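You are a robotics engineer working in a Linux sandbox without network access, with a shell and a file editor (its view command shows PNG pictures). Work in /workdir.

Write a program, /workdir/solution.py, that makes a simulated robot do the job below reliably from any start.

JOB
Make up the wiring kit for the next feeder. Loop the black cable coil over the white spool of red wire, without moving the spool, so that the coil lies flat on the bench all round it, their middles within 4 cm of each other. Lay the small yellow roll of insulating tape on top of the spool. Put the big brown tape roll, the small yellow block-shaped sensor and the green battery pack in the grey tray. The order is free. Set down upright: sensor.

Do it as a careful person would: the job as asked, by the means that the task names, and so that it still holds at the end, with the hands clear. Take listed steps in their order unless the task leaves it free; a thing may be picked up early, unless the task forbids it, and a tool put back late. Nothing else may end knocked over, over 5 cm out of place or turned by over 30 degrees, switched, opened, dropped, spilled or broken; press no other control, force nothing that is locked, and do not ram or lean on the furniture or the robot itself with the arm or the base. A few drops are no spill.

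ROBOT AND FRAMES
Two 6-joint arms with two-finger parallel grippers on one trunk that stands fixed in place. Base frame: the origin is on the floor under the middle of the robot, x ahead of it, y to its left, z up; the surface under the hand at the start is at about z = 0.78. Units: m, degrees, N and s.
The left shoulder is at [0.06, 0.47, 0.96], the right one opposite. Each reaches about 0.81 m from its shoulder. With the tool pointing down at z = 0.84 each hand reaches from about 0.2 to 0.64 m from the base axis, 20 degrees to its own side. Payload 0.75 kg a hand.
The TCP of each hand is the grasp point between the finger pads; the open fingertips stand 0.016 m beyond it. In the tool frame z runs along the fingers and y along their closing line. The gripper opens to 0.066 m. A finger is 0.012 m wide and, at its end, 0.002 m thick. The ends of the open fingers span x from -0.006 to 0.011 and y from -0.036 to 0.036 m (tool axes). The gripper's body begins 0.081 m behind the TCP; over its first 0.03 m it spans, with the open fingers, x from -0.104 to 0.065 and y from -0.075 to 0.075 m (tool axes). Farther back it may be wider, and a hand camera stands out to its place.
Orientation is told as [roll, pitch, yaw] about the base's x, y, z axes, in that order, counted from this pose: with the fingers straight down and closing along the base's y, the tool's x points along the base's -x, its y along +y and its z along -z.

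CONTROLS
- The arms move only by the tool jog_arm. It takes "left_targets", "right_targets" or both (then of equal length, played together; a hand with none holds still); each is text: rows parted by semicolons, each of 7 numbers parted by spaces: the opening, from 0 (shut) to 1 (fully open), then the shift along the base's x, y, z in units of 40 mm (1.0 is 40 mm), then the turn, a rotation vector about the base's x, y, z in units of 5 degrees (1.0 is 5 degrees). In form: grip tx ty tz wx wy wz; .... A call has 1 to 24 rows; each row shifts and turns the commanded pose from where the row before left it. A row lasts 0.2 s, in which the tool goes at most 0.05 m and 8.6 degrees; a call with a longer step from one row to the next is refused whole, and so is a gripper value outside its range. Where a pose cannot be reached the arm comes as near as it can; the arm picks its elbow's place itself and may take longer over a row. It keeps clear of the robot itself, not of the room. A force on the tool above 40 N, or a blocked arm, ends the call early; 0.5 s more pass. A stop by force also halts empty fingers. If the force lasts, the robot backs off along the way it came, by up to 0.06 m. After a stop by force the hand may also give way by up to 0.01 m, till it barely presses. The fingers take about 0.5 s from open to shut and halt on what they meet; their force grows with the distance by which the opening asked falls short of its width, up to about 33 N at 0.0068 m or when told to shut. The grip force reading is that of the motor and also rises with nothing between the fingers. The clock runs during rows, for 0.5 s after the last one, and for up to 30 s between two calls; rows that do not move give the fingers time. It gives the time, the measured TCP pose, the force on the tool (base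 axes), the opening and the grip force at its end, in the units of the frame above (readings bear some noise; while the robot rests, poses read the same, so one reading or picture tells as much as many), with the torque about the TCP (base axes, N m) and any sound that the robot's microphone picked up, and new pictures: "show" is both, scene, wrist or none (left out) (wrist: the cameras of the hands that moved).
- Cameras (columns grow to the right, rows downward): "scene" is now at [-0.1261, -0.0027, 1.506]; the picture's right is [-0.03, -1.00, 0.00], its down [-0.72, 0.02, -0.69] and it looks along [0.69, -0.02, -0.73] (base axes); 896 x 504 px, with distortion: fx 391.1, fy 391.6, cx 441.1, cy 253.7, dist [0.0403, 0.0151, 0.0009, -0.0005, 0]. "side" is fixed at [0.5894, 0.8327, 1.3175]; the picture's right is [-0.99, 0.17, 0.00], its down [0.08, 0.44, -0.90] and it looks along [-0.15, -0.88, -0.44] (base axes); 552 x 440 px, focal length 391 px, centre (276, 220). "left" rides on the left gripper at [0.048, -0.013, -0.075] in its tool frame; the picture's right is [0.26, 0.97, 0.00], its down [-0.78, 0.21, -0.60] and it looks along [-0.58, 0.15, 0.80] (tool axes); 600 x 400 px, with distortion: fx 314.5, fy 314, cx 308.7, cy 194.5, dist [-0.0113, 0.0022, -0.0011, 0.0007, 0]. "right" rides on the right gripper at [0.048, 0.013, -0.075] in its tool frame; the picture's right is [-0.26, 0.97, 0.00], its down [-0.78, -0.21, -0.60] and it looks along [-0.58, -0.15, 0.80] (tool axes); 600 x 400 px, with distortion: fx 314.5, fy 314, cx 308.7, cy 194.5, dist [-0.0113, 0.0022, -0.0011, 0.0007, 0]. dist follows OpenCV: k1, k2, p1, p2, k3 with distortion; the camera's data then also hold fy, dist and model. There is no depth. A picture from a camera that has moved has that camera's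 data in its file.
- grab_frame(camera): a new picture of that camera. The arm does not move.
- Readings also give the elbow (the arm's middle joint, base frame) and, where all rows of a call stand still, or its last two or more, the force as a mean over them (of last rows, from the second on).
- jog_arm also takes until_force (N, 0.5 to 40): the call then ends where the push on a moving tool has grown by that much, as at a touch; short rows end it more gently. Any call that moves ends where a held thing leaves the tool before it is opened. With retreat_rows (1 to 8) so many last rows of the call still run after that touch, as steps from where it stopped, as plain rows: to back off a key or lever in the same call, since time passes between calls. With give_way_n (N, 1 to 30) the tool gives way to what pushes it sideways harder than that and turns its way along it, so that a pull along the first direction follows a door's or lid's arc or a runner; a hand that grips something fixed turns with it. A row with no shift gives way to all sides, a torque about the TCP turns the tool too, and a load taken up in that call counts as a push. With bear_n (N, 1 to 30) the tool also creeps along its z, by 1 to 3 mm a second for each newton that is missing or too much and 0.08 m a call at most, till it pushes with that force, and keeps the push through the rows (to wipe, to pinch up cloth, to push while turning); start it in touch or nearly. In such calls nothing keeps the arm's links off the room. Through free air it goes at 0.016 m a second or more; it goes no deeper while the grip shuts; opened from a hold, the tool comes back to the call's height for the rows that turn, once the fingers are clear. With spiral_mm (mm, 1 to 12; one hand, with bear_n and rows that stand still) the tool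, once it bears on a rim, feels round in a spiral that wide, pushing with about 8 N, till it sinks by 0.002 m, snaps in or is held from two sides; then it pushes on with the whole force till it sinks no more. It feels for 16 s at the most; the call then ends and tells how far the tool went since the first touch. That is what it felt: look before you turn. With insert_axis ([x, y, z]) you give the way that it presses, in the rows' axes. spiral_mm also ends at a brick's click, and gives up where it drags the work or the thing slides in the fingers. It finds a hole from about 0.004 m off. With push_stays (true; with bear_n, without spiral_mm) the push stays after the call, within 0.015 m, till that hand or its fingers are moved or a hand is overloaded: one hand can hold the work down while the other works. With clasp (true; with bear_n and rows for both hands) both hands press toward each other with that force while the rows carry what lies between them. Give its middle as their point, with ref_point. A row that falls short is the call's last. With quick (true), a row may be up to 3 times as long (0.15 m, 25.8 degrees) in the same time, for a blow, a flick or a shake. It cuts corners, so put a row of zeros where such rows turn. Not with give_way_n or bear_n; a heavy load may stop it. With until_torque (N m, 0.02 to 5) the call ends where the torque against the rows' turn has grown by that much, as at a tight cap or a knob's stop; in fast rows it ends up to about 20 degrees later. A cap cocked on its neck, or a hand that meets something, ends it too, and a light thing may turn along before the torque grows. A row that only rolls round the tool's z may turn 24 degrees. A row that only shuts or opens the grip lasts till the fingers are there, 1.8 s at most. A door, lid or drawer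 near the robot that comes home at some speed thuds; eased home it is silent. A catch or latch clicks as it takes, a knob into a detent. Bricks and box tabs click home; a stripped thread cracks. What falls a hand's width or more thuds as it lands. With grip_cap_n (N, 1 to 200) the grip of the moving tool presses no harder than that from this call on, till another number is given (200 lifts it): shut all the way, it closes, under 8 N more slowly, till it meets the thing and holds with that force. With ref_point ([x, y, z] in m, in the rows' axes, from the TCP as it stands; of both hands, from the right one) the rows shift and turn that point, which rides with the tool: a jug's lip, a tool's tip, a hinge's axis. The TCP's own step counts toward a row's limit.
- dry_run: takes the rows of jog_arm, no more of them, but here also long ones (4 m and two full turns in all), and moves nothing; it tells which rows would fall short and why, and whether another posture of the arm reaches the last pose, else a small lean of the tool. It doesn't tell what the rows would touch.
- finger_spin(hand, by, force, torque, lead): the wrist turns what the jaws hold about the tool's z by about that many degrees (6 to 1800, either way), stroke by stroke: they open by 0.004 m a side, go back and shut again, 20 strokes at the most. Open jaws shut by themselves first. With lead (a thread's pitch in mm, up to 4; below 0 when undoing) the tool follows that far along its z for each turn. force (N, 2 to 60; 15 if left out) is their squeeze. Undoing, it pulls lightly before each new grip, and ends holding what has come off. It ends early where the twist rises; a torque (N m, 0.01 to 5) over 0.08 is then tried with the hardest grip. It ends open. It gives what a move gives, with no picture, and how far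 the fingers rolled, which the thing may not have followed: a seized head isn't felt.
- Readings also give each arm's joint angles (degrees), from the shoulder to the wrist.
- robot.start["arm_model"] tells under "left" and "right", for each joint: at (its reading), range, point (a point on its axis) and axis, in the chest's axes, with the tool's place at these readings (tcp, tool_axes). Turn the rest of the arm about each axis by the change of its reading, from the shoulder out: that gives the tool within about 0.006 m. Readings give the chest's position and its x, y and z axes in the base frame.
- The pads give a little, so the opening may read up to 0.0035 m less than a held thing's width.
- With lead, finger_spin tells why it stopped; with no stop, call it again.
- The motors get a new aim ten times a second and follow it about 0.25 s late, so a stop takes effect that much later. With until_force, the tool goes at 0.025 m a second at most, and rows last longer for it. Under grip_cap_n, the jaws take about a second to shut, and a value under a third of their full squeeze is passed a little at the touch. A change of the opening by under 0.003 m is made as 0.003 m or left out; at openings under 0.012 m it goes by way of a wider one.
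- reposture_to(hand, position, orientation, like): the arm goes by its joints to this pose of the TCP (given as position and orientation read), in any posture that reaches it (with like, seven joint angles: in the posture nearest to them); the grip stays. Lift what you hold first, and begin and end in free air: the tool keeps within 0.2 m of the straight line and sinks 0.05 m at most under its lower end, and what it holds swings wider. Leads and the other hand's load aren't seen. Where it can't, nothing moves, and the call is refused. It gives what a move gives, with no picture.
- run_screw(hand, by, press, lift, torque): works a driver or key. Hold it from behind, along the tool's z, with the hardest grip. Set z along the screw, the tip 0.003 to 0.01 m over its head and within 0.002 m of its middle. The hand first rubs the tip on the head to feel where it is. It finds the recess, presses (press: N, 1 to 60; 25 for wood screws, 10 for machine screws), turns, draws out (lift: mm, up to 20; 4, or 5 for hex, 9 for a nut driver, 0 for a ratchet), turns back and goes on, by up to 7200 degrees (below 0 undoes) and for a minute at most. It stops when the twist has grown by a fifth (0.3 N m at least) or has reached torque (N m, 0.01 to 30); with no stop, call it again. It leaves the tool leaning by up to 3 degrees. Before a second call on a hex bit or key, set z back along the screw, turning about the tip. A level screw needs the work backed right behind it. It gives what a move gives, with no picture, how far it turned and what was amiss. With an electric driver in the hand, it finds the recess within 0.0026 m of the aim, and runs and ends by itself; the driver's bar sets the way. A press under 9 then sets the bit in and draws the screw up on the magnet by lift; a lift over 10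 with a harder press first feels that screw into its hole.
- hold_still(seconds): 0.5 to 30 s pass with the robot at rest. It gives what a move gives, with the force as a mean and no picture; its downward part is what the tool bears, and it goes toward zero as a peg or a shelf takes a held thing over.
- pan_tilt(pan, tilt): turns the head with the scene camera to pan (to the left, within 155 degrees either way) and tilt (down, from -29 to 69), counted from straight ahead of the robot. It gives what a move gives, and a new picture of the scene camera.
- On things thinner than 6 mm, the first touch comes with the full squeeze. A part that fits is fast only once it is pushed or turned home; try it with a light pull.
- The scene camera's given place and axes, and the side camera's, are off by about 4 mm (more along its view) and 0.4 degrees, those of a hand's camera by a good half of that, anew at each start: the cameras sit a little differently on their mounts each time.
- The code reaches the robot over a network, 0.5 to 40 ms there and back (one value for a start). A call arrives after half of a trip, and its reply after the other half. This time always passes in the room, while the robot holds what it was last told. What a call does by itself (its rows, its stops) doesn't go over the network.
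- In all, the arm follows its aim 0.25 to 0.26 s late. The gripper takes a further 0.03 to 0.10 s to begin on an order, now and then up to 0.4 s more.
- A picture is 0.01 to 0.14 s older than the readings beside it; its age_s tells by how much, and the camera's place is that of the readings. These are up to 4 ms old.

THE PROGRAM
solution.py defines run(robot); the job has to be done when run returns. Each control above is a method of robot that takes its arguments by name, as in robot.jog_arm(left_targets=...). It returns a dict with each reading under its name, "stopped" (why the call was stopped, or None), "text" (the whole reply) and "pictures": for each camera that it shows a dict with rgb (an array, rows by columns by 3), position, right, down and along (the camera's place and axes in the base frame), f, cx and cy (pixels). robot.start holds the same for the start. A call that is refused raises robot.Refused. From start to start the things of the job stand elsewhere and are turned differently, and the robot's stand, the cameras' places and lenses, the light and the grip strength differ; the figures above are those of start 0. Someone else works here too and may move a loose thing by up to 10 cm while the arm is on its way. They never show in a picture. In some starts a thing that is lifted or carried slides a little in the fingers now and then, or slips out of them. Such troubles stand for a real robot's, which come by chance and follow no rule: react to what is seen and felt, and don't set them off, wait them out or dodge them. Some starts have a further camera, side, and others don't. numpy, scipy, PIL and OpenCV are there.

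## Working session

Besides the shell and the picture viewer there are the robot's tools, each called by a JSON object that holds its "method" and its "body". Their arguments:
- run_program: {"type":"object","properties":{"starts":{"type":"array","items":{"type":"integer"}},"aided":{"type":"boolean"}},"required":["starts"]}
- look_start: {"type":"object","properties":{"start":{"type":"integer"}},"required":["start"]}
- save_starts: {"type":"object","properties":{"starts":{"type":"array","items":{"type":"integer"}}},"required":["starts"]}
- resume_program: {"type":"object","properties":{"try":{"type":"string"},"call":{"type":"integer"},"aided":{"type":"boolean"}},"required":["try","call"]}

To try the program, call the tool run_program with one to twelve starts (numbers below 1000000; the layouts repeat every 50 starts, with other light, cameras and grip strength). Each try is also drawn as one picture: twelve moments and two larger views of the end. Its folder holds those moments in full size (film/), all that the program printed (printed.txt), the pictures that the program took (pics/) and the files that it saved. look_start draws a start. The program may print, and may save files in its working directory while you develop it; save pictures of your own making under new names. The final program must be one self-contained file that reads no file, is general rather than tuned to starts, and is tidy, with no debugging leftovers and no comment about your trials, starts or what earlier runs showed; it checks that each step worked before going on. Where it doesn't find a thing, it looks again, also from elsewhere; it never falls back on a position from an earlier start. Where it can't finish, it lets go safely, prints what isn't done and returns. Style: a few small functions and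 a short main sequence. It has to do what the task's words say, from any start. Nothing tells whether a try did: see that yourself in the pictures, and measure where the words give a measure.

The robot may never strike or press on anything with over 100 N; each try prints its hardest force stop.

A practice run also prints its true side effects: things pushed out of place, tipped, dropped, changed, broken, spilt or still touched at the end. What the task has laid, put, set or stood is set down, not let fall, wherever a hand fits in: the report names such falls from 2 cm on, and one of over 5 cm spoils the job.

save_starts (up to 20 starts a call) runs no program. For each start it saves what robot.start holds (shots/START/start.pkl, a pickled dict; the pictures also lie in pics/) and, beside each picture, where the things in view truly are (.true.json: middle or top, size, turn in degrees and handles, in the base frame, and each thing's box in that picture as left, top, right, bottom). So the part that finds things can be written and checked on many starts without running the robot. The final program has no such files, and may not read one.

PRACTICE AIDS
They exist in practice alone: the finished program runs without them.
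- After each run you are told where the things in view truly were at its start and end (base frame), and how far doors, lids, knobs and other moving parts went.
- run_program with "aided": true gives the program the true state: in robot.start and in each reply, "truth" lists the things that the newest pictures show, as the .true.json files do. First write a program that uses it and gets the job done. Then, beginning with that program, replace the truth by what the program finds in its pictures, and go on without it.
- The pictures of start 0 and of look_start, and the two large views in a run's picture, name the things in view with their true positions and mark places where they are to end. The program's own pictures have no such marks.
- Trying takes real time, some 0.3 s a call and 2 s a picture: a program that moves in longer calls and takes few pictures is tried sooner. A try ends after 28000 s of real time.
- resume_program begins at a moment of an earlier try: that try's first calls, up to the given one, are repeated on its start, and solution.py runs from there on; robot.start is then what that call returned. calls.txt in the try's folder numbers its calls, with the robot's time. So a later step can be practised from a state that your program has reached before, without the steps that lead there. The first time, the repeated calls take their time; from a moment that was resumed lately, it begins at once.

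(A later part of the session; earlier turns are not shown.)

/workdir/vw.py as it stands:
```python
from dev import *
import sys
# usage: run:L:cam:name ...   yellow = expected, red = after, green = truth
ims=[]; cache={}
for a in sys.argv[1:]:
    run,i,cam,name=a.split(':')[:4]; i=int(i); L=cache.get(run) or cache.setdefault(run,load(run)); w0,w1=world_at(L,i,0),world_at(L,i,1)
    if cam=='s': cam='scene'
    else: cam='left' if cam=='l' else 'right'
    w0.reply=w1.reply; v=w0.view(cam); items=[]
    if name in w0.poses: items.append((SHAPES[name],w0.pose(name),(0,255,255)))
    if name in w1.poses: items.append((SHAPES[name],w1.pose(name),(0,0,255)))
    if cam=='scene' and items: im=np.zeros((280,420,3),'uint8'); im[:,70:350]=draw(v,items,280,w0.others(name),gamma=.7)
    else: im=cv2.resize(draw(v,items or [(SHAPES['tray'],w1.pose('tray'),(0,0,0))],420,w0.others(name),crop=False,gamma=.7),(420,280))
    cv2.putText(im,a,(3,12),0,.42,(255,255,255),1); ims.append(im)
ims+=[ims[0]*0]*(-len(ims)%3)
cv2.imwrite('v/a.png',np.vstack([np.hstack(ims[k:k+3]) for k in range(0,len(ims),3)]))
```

{"method": "run_program", "body": {"starts": [3,25,29,37,38,12], "aided": true}}

```text
start 3: the program ran to its end; ended at 649 s after 326 calls; force stops 1, the hardest at 48 N; side effects: none; picture: runs/020_start3/film.png
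truly, at the start (base frame, m): tied cable coil middle [0.486, -0.355, 0.805], turned 179.0 degrees; assembly bench near end top [0.6, -0.25, 0.78], turned 180.0 degrees; insulating tape middle [0.274, -0.302, 0.789], turned -19.0 degrees; wire spool middle [0.377, -0.156, 0.812], turned 180.0 degrees; tape roll middle [0.318, 0.106, 0.804], turned -86.0 degrees; parts tray top [0.611, -0.043, 0.784], turned 17.0 degrees; new photo sensor middle [0.274, 0.278, 0.797], turned -123.0 degrees; driver battery middle [0.463, 0.303, 0.804], turned 154.0 degrees; rubber stamp middle [0.4, 0.4, 0.819], turned 180.0 degrees; parts tray middle [0.611, -0.043, 0.795], turned 17.0 degrees
truly, at the end (base frame, m): tied cable coil middle [0.379, -0.159, 0.805], turned -160.0 degrees; assembly bench near end top [0.6, -0.25, 0.78], turned 180.0 degrees; insulating tape middle [0.379, -0.155, 0.853], turned -9.0 degrees; wire spool middle [0.377, -0.156, 0.812], turned 180.0 degrees; tape roll middle [0.619, -0.069, 0.807], turned -83.0 degrees; parts tray top [0.584, -0.076, 0.784], turned 17.0 degrees; new photo sensor middle [0.517, -0.06, 0.8], turned -135.0 degrees; driver battery middle [0.539, -0.113, 0.807], turned 31.0 degrees; test feeder plug middle [0.4, -0.65, 0.828], turned 180.0 degrees; ink pad middle [0.36, 0.57, 0.788], turned 180.0 degrees; rubber stamp middle [0.4, 0.4, 0.819], turned 180.0 degrees; test feeder outfeed shaft middle [0.454, -0.877, 0.896], turned to 0.0 degrees (shut 0.0, open 360.0); test feeder outfeed shaft middle [0.489, -0.877, 0.913], turned to 0.0 degrees (shut 0.0, open 360.0); test feeder outfeed shaft middle [0.525, -0.877, 0.931], turned to 0.0 degrees (shut 0.0, open 360.0); test record pad middle [0.62, 0.59, 0.783], turned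 180.0 degrees; test record pad middle [0.62, 0.45, 0.783], turned 180.0 degrees
truly, parts that move: test feeder gate slides from 0 (shut) to 8 (open) mm: 3.7 at the start, 3.7 to 3.7 on the way, 3.7 at the end; test feeder gate knob turns from 0 (shut) to 180 (open) degrees: 90 at the start, 90 to 90 on the way, 90 at the end; test feeder outfeed shaft turns from 0 (shut) to 360 (open) degrees: 0 at the start, 0 to 0 on the way, 0 at the end; test feeder outfeed shaft turns from 0 (shut) to 360 (open) degrees: 0 at the start, 0 to 0 on the way, 0 at the end; test feeder outfeed shaft turns from 0 (shut) to 360 (open) degrees: 0 at the start, 0 to 0 on the way, 0 at the end; test feeder outfeed shaft turns from 0 (shut) to 360 (open) degrees: 0 at the start, 0 to 0 on the way, 0 at the end; test feeder outfeed shaft turns from 0 (shut) to 360 (open) degrees: 0 at the start, 0 to 0 on the way, 0 at the end

start 25: the program ran to its end; ended at 399 s after 198 calls; force stops 0; side effects: none; picture: runs/020_start25/film.png
truly, at the start (base frame, m): tied cable coil middle [0.4, -0.27, 0.805], turned 180.0 degrees; assembly bench near end top [0.6, -0.1, 0.78], turned 180.0 degrees; insulating tape middle [0.294, -0.102, 0.789], turned 93.0 degrees; wire spool middle [0.495, 0.042, 0.812], turned 180.0 degrees; tape roll middle [0.36, 0.293, 0.804], turned 79.0 degrees; parts tray top [0.552, 0.223, 0.784], turned 3.0 degrees; new photo sensor middle [0.215, 0.234, 0.797], turned 52.0 degrees; driver battery middle [0.276, 0.41, 0.804], turned -54.0 degrees; rubber stamp middle [0.4, 0.55, 0.819], turned 180.0 degrees; parts tray middle [0.552, 0.223, 0.795], turned 3.0 degrees; pliers middle [0.649, 0.457, 0.788], turned 180.0 degrees;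 test record pad middle [0.62, 0.6, 0.783], turned 180.0 degrees
truly, at the end (base frame, m): tied cable coil middle [0.496, 0.042, 0.805], turned -154.0 degrees; assembly bench near end top [0.6, -0.1, 0.78], turned 180.0 degrees; insulating tape middle [0.497, 0.041, 0.853], turned 101.0 degrees; wire spool middle [0.495, 0.042, 0.812], turned 180.0 degrees; tape roll middle [0.591, 0.236, 0.807], turned 96.0 degrees; parts tray top [0.553, 0.235, 0.784], turned -2.0 degrees; new photo sensor middle [0.513, 0.281, 0.8], turned 178.0 degrees; driver battery middle [0.498, 0.219, 0.807], turned -107.0 degrees; test feeder plug middle [0.4, -0.5, 0.828], turned 180.0 degrees; rubber stamp middle [0.4, 0.55, 0.819], turned 180.0 degrees; test feeder outfeed shaft middle [0.454, -0.727, 0.896], turned to 0.0 degrees (shut 0.0, open 360.0); test feeder outfeed shaft middle [0.489, -0.727, 0.913], turned to 0.0 degrees (shut 0.0, open 360.0); test feeder outfeed shaft middle [0.525, -0.727, 0.931], turned to 0.0 degrees (shut 0.0, open 360.0); test feeder gate knob middle [0.55, -0.758, 1.138], turned to 90.0 degrees (shut 0.0, open 180.0); ink pad middle [0.36, 0.72, 0.788], turned 180.0 degrees; test feeder outfeed shaft middle [0.561, -0.727, 0.949], turned to 0.0 degrees (shut 0.0, open 360.0)
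truly, parts that move: test feeder outfeed shaft turns from 0 (shut) to 360 (open) degrees: 0 at the start, 0 to 0 on the way, 0 at the end; test feeder outfeed shaft turns from 0 (shut) to 360 (open) degrees: 0 at the start, 0 to 0 on the way, 0 at the end; test feeder outfeed shaft turns from 0 (shut) to 360 (open) degrees: 0 at the start, 0 to 0 on the way, 0 at the end; test feeder outfeed shaft turns from 0 (shut) to 360 (open) degrees: 0 at the start, 0 to 0 on the way, 0 at the end; test feeder gate slides from 0 (shut) to 8 (open) mm: 3.7 at the start, 3.7 to 3.7 on the way, 3.7 at the end; test feeder gate knob turns from 0 (shut) to 180 (open) degrees: 90 at the start, 90 to 90 on the way, 90 at the end; test feeder outfeed shaft turns from 0 (shut) to 360 (open) degrees: 0 at the start, 0 to 0 on the way, 0 at the end

start 29: the program ran to its end; ended at 680 s after 360 calls; force stops 2, the hardest at 40 N; side effects: none; picture: runs/020_start29/film.png
truly, at the start (base frame, m): tied cable coil middle [0.415, -0.316, 0.805], turned -101.0 degrees; assembly bench near end top [0.65, -0.15, 0.78], turned 180.0 degrees; insulating tape middle [0.331, -0.039, 0.789], turned -155.0 degrees; wire spool middle [0.496, -0.031, 0.812], turned 180.0 degrees; tape roll middle [0.311, 0.187, 0.804], turned 129.0 degrees; parts tray top [0.656, 0.082, 0.784], turned -100.0 degrees; new photo sensor middle [0.462, 0.206, 0.797], turned -179.0 degrees; driver battery middle [0.541, 0.28, 0.804], turned 70.0 degrees; parts tray middle [0.656, 0.082, 0.795], turned -100.0 degrees
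truly, at the end (base frame, m): tied cable coil middle [0.489, -0.034, 0.805], turned -89.0 degrees; assembly bench near end top [0.65, -0.15, 0.78], turned 180.0 degrees; insulating tape middle [0.5, -0.031, 0.853], turned 174.0 degrees; wire spool middle [0.496, -0.031, 0.812], turned 180.0 degrees; tape roll middle [0.301, 0.209, 0.804], turned 134.0 degrees; parts tray top [0.661, 0.118, 0.784], turned -82.0 degrees; new photo sensor middle [0.689, 0.174, 0.8], turned 142.0 degrees; driver battery middle [0.636, 0.165, 0.807], turned 144.0 degrees; test feeder plug middle [0.45, -0.55, 0.828], turned 180.0 degrees; rubber stamp middle [0.45, 0.5, 0.819], turned 180.0 degrees; ink pad middle [0.41, 0.67, 0.788], turned 180.0 degrees; test feeder outfeed shaft middle [0.504, -0.777, 0.896], turned to 0.0 degrees (shut 0.0, open 360.0); test feeder outfeed shaft middle [0.539, -0.777, 0.913], turned to 0.0 degrees (shut 0.0, open 360.0); test feeder outfeed shaft middle [0.575, -0.777, 0.931], turned to 0.0 degrees (shut 0.0, open 360.0); test feeder outfeed shaft middle [0.611, -0.777, 0.949], turned to 0.0 degrees (shut 0.0, open 360.0); test feeder gate knob middle [0.6, -0.808, 1.138], turned to 90.0 degrees (shut 0.0, open 180.0)
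truly, parts that move: test feeder outfeed shaft turns from 0 (shut) to 360 (open) degrees: 0 at the start, 0 to 0 on the way, 0 at the end; test feeder outfeed shaft turns from 0 (shut) to 360 (open) degrees: 0 at the start, 0 to 0 on the way, 0 at the end; test feeder gate knob turns from 0 (shut) to 180 (open) degrees: 90 at the start, 90 to 90 on the way, 90 at the end; test feeder gate slides from 0 (shut) to 8 (open) mm: 3.7 at the start, 3.7 to 3.7 on the way, 3.7 at the end; test feeder outfeed shaft turns from 0 (shut) to 360 (open) degrees: 0 at the start, 0 to 0 on the way, 0 at the end; test feeder outfeed shaft turns from 0 (shut) to 360 (open) degrees: 0 at the start, 0 to 0 on the way, 0 at the end; test feeder outfeed shaft turns from 0 (shut) to 360 (open) degrees: 0 at the start, 0 to 0 on the way, 0 at the end; test feeder outfeed shaft turns from 0 (shut) to 360 (open) degrees: 0 at the start, 0 to 0 on the way, 0 at the end

start 37: the program ran to its end; ended at 389 s after 199 calls; force stops 0; side effects: none; picture: runs/020_start37/film.png
truly, at the start (base frame, m): tied cable coil middle [0.478, -0.354, 0.805], turned -98.0 degrees; assembly bench near end top [0.6, -0.2, 0.78], turned -180.0 degrees; insulating tape middle [0.295, -0.136, 0.789], turned 59.0 degrees; wire spool middle [0.446, -0.046, 0.812], turned -180.0 degrees; tape roll middle [0.397, 0.185, 0.804], turned -84.0 degrees; parts tray top [0.651, 0.086, 0.784], turned -4.0 degrees; new photo sensor middle [0.26, 0.232, 0.797], turned -114.0 degrees; driver battery middle [0.508, 0.331, 0.804], turned -133.0 degrees; rubber stamp middle [0.4, 0.45, 0.819], turned -180.0 degrees; parts tray middle [0.651, 0.086, 0.795], turned -4.0 degrees; pliers middle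 [0.649, 0.358, 0.788], turned 180.0 degrees
truly, at the end (base frame, m): tied cable coil middle [0.448, -0.044, 0.805], turned -55.0 degrees; assembly bench near end top [0.6, -0.2, 0.78], turned -180.0 degrees; insulating tape middle [0.447, -0.045, 0.853], turned 45.0 degrees; wire spool middle [0.446, -0.046, 0.812], turned -180.0 degrees; tape roll middle [0.659, 0.132, 0.807], turned -33.0 degrees; parts tray top [0.628, 0.112, 0.784], turned 16.0 degrees; new photo sensor middle [0.567, 0.14, 0.8], turned 16.0 degrees; driver battery middle [0.586, 0.079, 0.807], turned 151.0 degrees; test feeder plug middle [0.4, -0.6, 0.828], turned -180.0 degrees; rubber stamp middle [0.4, 0.45, 0.819], turned -180.0 degrees; ink pad middle [0.36, 0.62, 0.788], turned -180.0 degrees; test feeder outfeed shaft middle [0.454, -0.827, 0.896], turned to 0.0 degrees (shut 0.0, open 360.0); test feeder outfeed shaft middle [0.489, -0.827, 0.913], turned to 0.0 degrees (shut 0.0, open 360.0); test feeder outfeed shaft middle [0.526, -0.827, 0.931], turned to 0.0 degrees (shut 0.0, open 360.0); test feeder outfeed shaft middle [0.561, -0.827, 0.949], turned to 0.0 degrees (shut 0.0, open 360.0); test feeder gate middle [0.574, -0.827, 1.171], slid to 0.0037 (shut 0.0, open 0.008)
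truly, parts that move: test feeder outfeed shaft turns from 0 (shut) to 360 (open) degrees: 0 at the start, 0 to 0 on the way, 0 at the end; test feeder gate slides from 0 (shut) to 8 (open) mm: 3.7 at the start, 3.7 to 3.7 on the way, 3.7 at the end; test feeder gate knob turns from 0 (shut) to 180 (open) degrees: 90 at the start, 90 to 90 on the way, 90 at the end; test feeder outfeed shaft turns from 0 (shut) to 360 (open) degrees: 0 at the start, 0 to 0 on the way, 0 at the end; test feeder outfeed shaft turns from 0 (shut) to 360 (open) degrees: 0 at the start, 0 to 0 on the way, 0 at the end; test feeder outfeed shaft turns from 0 (shut) to 360 (open) degrees: 0 at the start, 0 to 0 on the way, 0 at the end; test feeder outfeed shaft turns from 0 (shut) to 360 (open) degrees: 0 at the start, 0 to 0 on the way, 0 at the end; test feeder outfeed shaft turns from 0 (shut) to 360 (open) degrees: 0 at the start, 0 to 0 on the way, 0 at the end

start 38: the program ran to its end; ended at 622 s after 317 calls; force stops 0; side effects: none; picture: runs/020_start38/film.png
truly, at the start (base frame, m): tied cable coil middle [0.502, -0.337, 0.805], turned -88.0 degrees; assembly bench near end top [0.6, -0.2, 0.78], turned 180.0 degrees; insulating tape middle [0.31, -0.165, 0.789], turned 122.0 degrees; wire spool middle [0.433, -0.092, 0.812], turned 180.0 degrees; tape roll middle [0.347, 0.134, 0.804], turned -108.0 degrees; parts tray top [0.617, 0.029, 0.784], turned -65.0 degrees; new photo sensor middle [0.235, 0.192, 0.797], turned 122.0 degrees; driver battery middle [0.441, 0.341, 0.804], turned -130.0 degrees; parts tray middle [0.617, 0.029, 0.795], turned -65.0 degrees; rubber stamp middle [0.4, 0.45, 0.819], turned 180.0 degrees
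truly, at the end (base frame, m): tied cable coil middle [0.437, -0.089, 0.805], turned -91.0 degrees; assembly bench near end top [0.6, -0.2, 0.78], turned 180.0 degrees; insulating tape middle [0.434, -0.092, 0.853], turned 122.0 degrees; wire spool middle [0.433, -0.092, 0.812], turned 180.0 degrees; tape roll middle [0.404, 0.139, 0.804], turned -103.0 degrees; parts tray top [0.59, 0.058, 0.784], turned -70.0 degrees; new photo sensor middle [0.538, 0.1, 0.8], turned -56.0 degrees; driver battery middle [0.588, 0.117, 0.807], turned 109.0 degrees; test feeder plug middle [0.4, -0.6, 0.828], turned 180.0 degrees; rubber stamp middle [0.4, 0.45, 0.819], turned 180.0 degrees; ink pad middle [0.36, 0.62, 0.788], turned 180.0 degrees; test feeder outfeed shaft middle [0.454, -0.827, 0.896], turned to 0.0 degrees (shut 0.0, open 360.0); test feeder outfeed shaft middle [0.489, -0.827, 0.913], turned to 0.0 degrees (shut 0.0, open 360.0); test feeder outfeed shaft middle [0.525, -0.827, 0.931], turned to 0.0 degrees (shut 0.0, open 360.0); test feeder outfeed shaft middle [0.561, -0.827, 0.949], turned to 0.0 degrees (shut 0.0, open 360.0); test feeder gate middle [0.574, -0.827, 1.171], slid to 0.0037 (shut 0.0, open 0.008)
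truly, parts that move: test feeder outfeed shaft turns from 0 (shut) to 360 (open) degrees: 0 at the start, 0 to 0 on the way, 0 at the end; test feeder gate slides from 0 (shut) to 8 (open) mm: 3.7 at the start, 3.7 to 3.7 on the way, 3.7 at the end; test feeder gate knob turns from 0 (shut) to 180 (open) degrees: 90 at the start, 90 to 90 on the way, 90 at the end; test feeder outfeed shaft turns from 0 (shut) to 360 (open) degrees: 0 at the start, 0 to 0 on the way, 0 at the end; test feeder outfeed shaft turns from 0 (shut) to 360 (open) degrees: 0 at the start, 0 to 0 on the way, 0 at the end; test feeder outfeed shaft turns from 0 (shut) to 360 (open) degrees: 0 at the start, 0 to 0 on the way, 0 at the end; test feeder outfeed shaft turns from 0 (shut) to 360 (open) degrees: 0 at the start, 0 to 0 on the way, 0 at the end; test feeder outfeed shaft turns from 0 (shut) to 360 (open) degrees: 0 at the start, 0 to 0 on the way, 0 at the end

start 12: the program ran to its end; ended at 395 s after 203 calls; force stops 0; side effects: none; picture: runs/020_start12/film.png
truly, at the start (base frame, m): tied cable coil middle [0.451, -0.371, 0.805], turned 7.0 degrees; assembly bench near end top [0.6, -0.2, 0.78], turned 180.0 degrees; insulating tape middle [0.271, -0.125, 0.789], turned -103.0 degrees; wire spool middle [0.461, -0.17, 0.812], turned 180.0 degrees; tape roll middle [0.349, 0.123, 0.804], turned -67.0 degrees; parts tray top [0.608, 0.023, 0.784], turned -9.0 degrees; new photo sensor middle [0.301, 0.303, 0.797], turned 57.0 degrees; driver battery middle [0.451, 0.294, 0.804], turned 140.0 degrees; parts tray middle [0.608, 0.023, 0.795], turned -9.0 degrees; rubber stamp middle [0.4, 0.45, 0.819], turned 180.0 degrees
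truly, at the end (base frame, m): tied cable coil middle [0.46, -0.17, 0.805], turned 20.0 degrees; assembly bench near end top [0.6, -0.2, 0.78], turned 180.0 degrees; insulating tape middle [0.463, -0.17, 0.853], turned -118.0 degrees; wire spool middle [0.461, -0.17, 0.812], turned 180.0 degrees; tape roll middle [0.607, 0.061, 0.807], turned -13.0 degrees; parts tray top [0.572, 0.047, 0.784], turned 6.0 degrees; new photo sensor middle [0.513, 0.085, 0.8], turned -174.0 degrees; driver battery middle [0.522, 0.026, 0.807], turned 141.0 degrees; test feeder plug middle [0.4, -0.6, 0.828], turned 180.0 degrees; rubber stamp middle [0.4, 0.45, 0.819], turned 180.0 degrees; ink pad middle [0.36, 0.62, 0.788], turned 180.0 degrees; test feeder outfeed shaft middle [0.454, -0.827, 0.896], turned to 0.0 degrees (shut 0.0, open 360.0); test feeder outfeed shaft middle [0.489, -0.827, 0.913], turned to 0.0 degrees (shut 0.0, open 360.0); test feeder outfeed shaft middle [0.525, -0.827, 0.931], turned to 0.0 degrees (shut 0.0, open 360.0); test feeder outfeed shaft middle [0.561, -0.827, 0.949], turned to 0.0 degrees (shut 0.0, open 360.0); test feeder gate middle [0.574, -0.827, 1.171], slid to 0.0037 (shut 0.0, open 0.008)
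truly, parts that move: test feeder outfeed shaft turns from 0 (shut) to 360 (open) degrees: 0 at the start, 0 to 0 on the way, 0 at the end; test feeder outfeed shaft turns from 0 (shut) to 360 (open) degrees: 0 at the start, 0 to 0 on the way, 0 at the end; test feeder gate knob turns from 0 (shut) to 180 (open) degrees: 90 at the start, 90 to 90 on the way, 90 at the end; test feeder gate slides from 0 (shut) to 8 (open) mm: 3.7 at the start, 3.7 to 3.7 on the way, 3.7 at the end; test feeder outfeed shaft turns from 0 (shut) to 360 (open) degrees: 0 at the start, 0 to 0 on the way, 0 at the end; test feeder outfeed shaft turns from 0 (shut) to 360 (open) degrees: 0 at the start, 0 to 0 on the way, 0 at the end; test feeder outfeed shaft turns from 0 (shut) to 360 (open) degrees: 0 at the start, 0 to 0 on the way, 0 at the end
```

```bash
cd /workdir; python3 sm.py 020 | sed 's/down\[[^]]*\]/down/g' | fold -w 250
```

```text
== 020_start12 | tray l3.2 t20 w0.0025 down | tape r1.5 t-0 w0.0137 down | coil r2.6 t-0 w0.0497 L16:coil@s*:moved0.65/0.5e(-2,-5,0 tilt 9/10) sag16 down | roll l3.6 t42 w0.0164 L24:roll@l*:moved0.80/0.3e(-1,-3,0 tilt 10/11) down | sensor l2.0 t-15 w
0.0391 down | battery l2.8 t30 w0.0446 down | None none | None none <The kit is made up.> <cpu 86 calls 203 looks 47>
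== 020_start25 | tray l0.1 t-0 w0.0025 down | tape l2.5 t20 w0.0136 L8:batt@s:moved0.57/0.4e(-5,0,0,-86d tilt 180/0) L9:batt@s:moved0.48/1.0e(3,5,0,0d) down | coil r3.8 t-8 w0.048 L17:coil@s*:moved0.74/0.3e(3,0,0 tilt 15/12) L18:coil@s*:moved0.75/0.4
e(6,3,-4 tilt 3/3) sag18 down | roll l1.2 t0 w0.0112 down | sensor l1.7 t-22 w0.0387 down | battery l0.6 t8 w0.0446 down | None none | None none <The kit is made up.> <cpu 98 calls 198 looks 48>
== 020_start29 | tray l9.0 t28 w0.0024 down | tape r2.7 t20 L6:tape@r:moved0.81/0.4e(2,1,0) <the tape (moved)> | tape r2.8 t20 w0.0143 down | coil r3.7 t8 w0.0502 sag9 L21:coil@s*:moved0.69/0.6e(0,2,-3 tilt 6/6) <the coil (moved)> sag15 down | roll l
6.3 t48 w0.0191 <the fingers did not close on the roll> L30:roll@s:found0.75/1.0e(-2,1,0) | roll l6.4 t48 w0.0207 <the fingers did not close on the roll> L34:roll@s:found0.75/1.0e(-3,1,0) | roll l6.4 t48 w0.0209 <the fingers did not close on the roll
> !! 192 (left): F 40 N L38:roll@s:found0.75/1.0e(-2,2,0) | roll l6.4 t48 w0.0191 <the fingers did not close on the roll> L42:roll@s:found0.74/1.0e(-3,0,0) | roll l6.4 t48 w0.0207 <the fingers did not close on the roll> L46:roll@s:found0.74/1.0e(-3,0
,0) | roll l6.4 t48 w0.02 <the fingers did not close on the roll> !! 261 (left): F 40 N L50:roll@s:found0.74/1.0e(-3,1,0) | roll l6.4 t48 w0.0202 <the fingers did not close on the roll> L54:roll@s:found0.73/1.0e(-3,1,0) | sensor l2.0 t30 w0.0187 down
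 | battery l3.5 t30 w0.0444 down | None none L72:roll@s:found0.72/1.0e(-4,0,0) | None none <Not done: the tape roll is not in the tray> <cpu 123 calls 360 looks 73>
== 020_start3 | tray r2.7 t20 w0.0025 down | tape r1.5 t-0 w0.0132 down | coil r2.8 t8 w0.05 L17:tape@s:moved0.60/0.5e(-9,5,22 tilt 90/0) L17:tape@r:moved0.57/0.5e(3,-1,1) sag16 !! 82 (right): F 48 N sag17 down | roll r3.5 t42 w0.0187 L28:roll@r*:mov
ed0.32/0.4e(2,-33,-9 tilt 12/11) down L31:roll@s:moved0.80/1.0e(4,1,0) <the roll slid in the fingers> | roll r3.4 t42 w0.0173 down | sensor l3.7 t-0 w0.0187 down | sensor r1.3 t22 w0.0187 down | battery l5.4 t-0 w0.0445 down | battery r2.7 t15 w0.044
5 down | None none | None none <The kit is made up.> <cpu 150 calls 326 looks 75>
== 020_start37 | tray l3.5 t20 w0.0024 down | tape r2.0 t10 w0.0136 down | coil r2.9 t-0 w0.0504 L16:coil@s*:moved0.71/0.5e(-5,-1,2 tilt 21/20) L17:coil@s*:moved0.64/0.6e(-5,0,4 tilt 23/23) sag47 down | roll l3.7 t42 w0.0164 L25:roll@l*:moved0.85/0.3
e(-4,-2,-1 tilt 11/12) down | sensor l1.6 t-23 w0.0388 down | battery l2.3 t30 w0.0444 down | None none | None none <The kit is made up.> <cpu 84 calls 199 looks 47>
== 020_start38 | tray l5.0 t28 w0.0024 down | tape r1.5 t-0 w0.0129 down | coil r2.8 t-0 w0.0476 L17:coil@s*:moved0.77/0.8e(4,-1,-1 tilt 6/6) sag22 down | roll l5.0 t48 w0.0199 <the fingers did not close on the roll> L24:roll@s:found0.80/1.0e(6,-1,0)
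 | roll l5.1 t48 w0.0206 <the fingers did not close on the roll> L28:roll@s:found0.79/1.0e(6,-1,0) | roll l5.1 t48 w0.0189 <the fingers did not close on the roll> L32:roll@s:found0.79/1.0e(6,0,0) | roll l5.1 t48 w0.0 <the fingers did not close on the
 roll> L36:roll@s:found0.84/1.0e(7,-2,0) | roll l5.0 t48 w0.0192 <the fingers did not close on the roll> L40:roll@s:found0.82/1.0e(7,-2,0) | roll l5.0 t48 w0.0203 <the fingers did not close on the roll> L44:roll@s:found0.83/1.0e(6,-1,0) | roll l5.0 t
48 w0.0203 <the fingers did not close on the roll> L48:roll@s:found0.83/1.0e(6,-1,0) | sensor l3.1 t-15 w0.0189 down | battery l3.7 t30 w0.0444 down | None none L66:roll@s:found0.83/1.0e(5,-1,0) | None none <Not done: the tape roll is not in the tray
> <cpu 107 calls 317 looks 67>
```

```bash
cd /workdir; export OMP_NUM_THREADS=1; python3 rp.py 020_start3 020_start25 | cut -c1-1200; grep -n -A12 "^  L16 " runs/020_start3/out.txt | cut -c1-230; python3 vw.py 020_start3:17:s:tape 020_start3:17:s:coil 020_start3:18:s:coil 020_start25:8:s:battery 020_start3:28:r:roll 020_start37:17:s:coil
```

```text
020_start3 {'st': 480, 'rh': 360, 'rt': 79, 'sh': 103, 'rm': 1, 'sm': 1, 'lh': 123, 'lt': 21}
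  L24:spoo@r:hidden 0.16/0.4(0.16) | L28:roll@r*:moved! 0.36/0.4(0.15) [  3  -7  -3   0 -11]>[  2 -33  -9   0   1] | L31:roll@s:moved! 0.80/1.0(0.12) [ 16 -37   0   0   0]>[4 1 0 0 0] | L60:sens@s:hidden 0.24/0.8(0.24)
020_start37 {'st': 319, 'lh': 170, 'lt': 53, 'sh': 41, 'rh': 119, 'rt': 17, 'lm': 1}
  L25:roll@l*:moved 0.80/0.3(0.65)
020_start38 {'st': 363, 'lh': 269, 'lt': 67, 'sh': 101, 'rh': 108, 'rt': 20}
  L34:roll@l:hidden! 0.46/0.3(0.01) | L35:roll@l:hidden! 0.71/0.1(0.01)
020_start25 {'st': 306, 'lh': 232, 'lt': 64, 'sh': 60, 'sm': 2, 'rh': 63, 'rt': 9}
  L8:batt@s:moved! 0.54/0.4(0.41) [3 5 0 0 0]>[ -5   0   0 -86 180] | L9:batt@s:moved! 0.48/1.0(0.30) [ -5   0   0 -86 180]>[3 5 0 0 0]
26:  L16 c64 t133 r coil@s*:0.61/0.6e(1,5,5 tilt 8/10) spoo@s:0.55/0.9 roll@s:0.79/1.0 tape@s:0.68/1.0 tray@s:0.61/1.0 stam@s:0.77/1.0 batt@s:0.59/1.0 sens@s:0.58/1.0
27-  L17 c68 t140 r coil@s*:0.75/0.7e(0,2,5 tilt 1/1) spoo@s:0.44/0.5 roll@s:0.78/1.0 tape@s:moved0.60/0.5e(-9,5,22 tilt 90/0) tray@s:0.61/0.8 stam@s:0.78/1.0 batt@s:0.58/1.0 sens@s:0.58/1.0 tape@r:moved0.57/0.5e(3,-1,1)
28-    goal c69 coil held [-0.002  0.082  0.04 ] sag 16 q [ 29.  76. 105.  17.  52.  33.] z 0.796
29-  L18 c71 t148 r coil@s*:0.64/0.7e(1,1,4 tilt 1/1) spoo@s:0.37/0.4 roll@s:0.78/1.0 tape@s:0.50/0.8 tray@s:0.58/0.8 stam@s:0.80/1.0 batt@s:0.59/1.0 sens@s:0.57/1.0 tape@r:0.53/0.5e(4,-1,1)
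30-  L19 c74 t154 r coil@s*:0.83/0.7e(2,2,3 tilt 1/1) spoo@s:0.49/0.5 roll@s:0.80/1.0 tape@s:0.69/0.9 tray@s:0.61/0.7 stam@s:0.77/1.0 batt@s:0.58/1.0 sens@s:0.57/1.0
31-    !! 82 stopped in row 4 (right hand): the force on the tool passed its limit at 48 N (the readings are from after the stop); the commanded pose is now the measured one []
32-Setback: the right arm stopped: stopped in row 4 (right hand): the force on the tool passed its limit at 48 N (the readings are from after the stop); the commanded pose is now the measured one
33-  L20 c88 t174 r coil@s*:0.77/0.7e(1,2,3 tilt 1/1) spoo@s:0.50/0.7 roll@s:0.79/1.0 tray@s:0.60/0.8 stam@s:0.78/1.0 batt@s:0.57/1.0 sens@s:0.57/1.0 tape@r:0.44/0.4e(4,-1,1)
34-  L21 c91 t178 r coil@s*:0.77/0.7e(1,1,4) spoo@s:0.43/0.5 roll@s:0.79/1.0 tape@s:0.48/0.4 tray@s:0.64/0.8 stam@s:0.78/1.0 batt@s:0.60/1.0 sens@s:0.58/1.0 tape@r:0.61/0.5e(3,-1,1)
35-    goal c91 coil held [-0.003  0.082  0.042] sag 17 q [ 29.  76. 106.  18.  52.  31.] z 0.796
36-  L22 c93 t182 r coil@s*:0.64/0.7e(1,2,3 tilt 0/1) spoo@s:0.37/0.4 roll@s:0.78/1.0 tape@s:0.55/0.9 tray@s:0.62/0.8 stam@s:0.78/1.0 batt@s:0.58/1.0 sens@s:0.58/1.0 tape@r:0.59/0.5e(3,-1,1)
37-  L23 c96 t188 r coil@s*:0.78/0.7e(2,2,3 tilt 0/1) spoo@s:0.48/0.5 roll@s:0.79/1.0 tape@s:0.68/0.9 tray@s:0.60/0.7 stam@s:0.77/1.0 batt@s:0.59/1.0 sens@s:0.57/1.0
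38-    let go c103 coil lowest 8.1 tilt 1.0 F [-5.8, -7.7, 34.0] 0.0442
```

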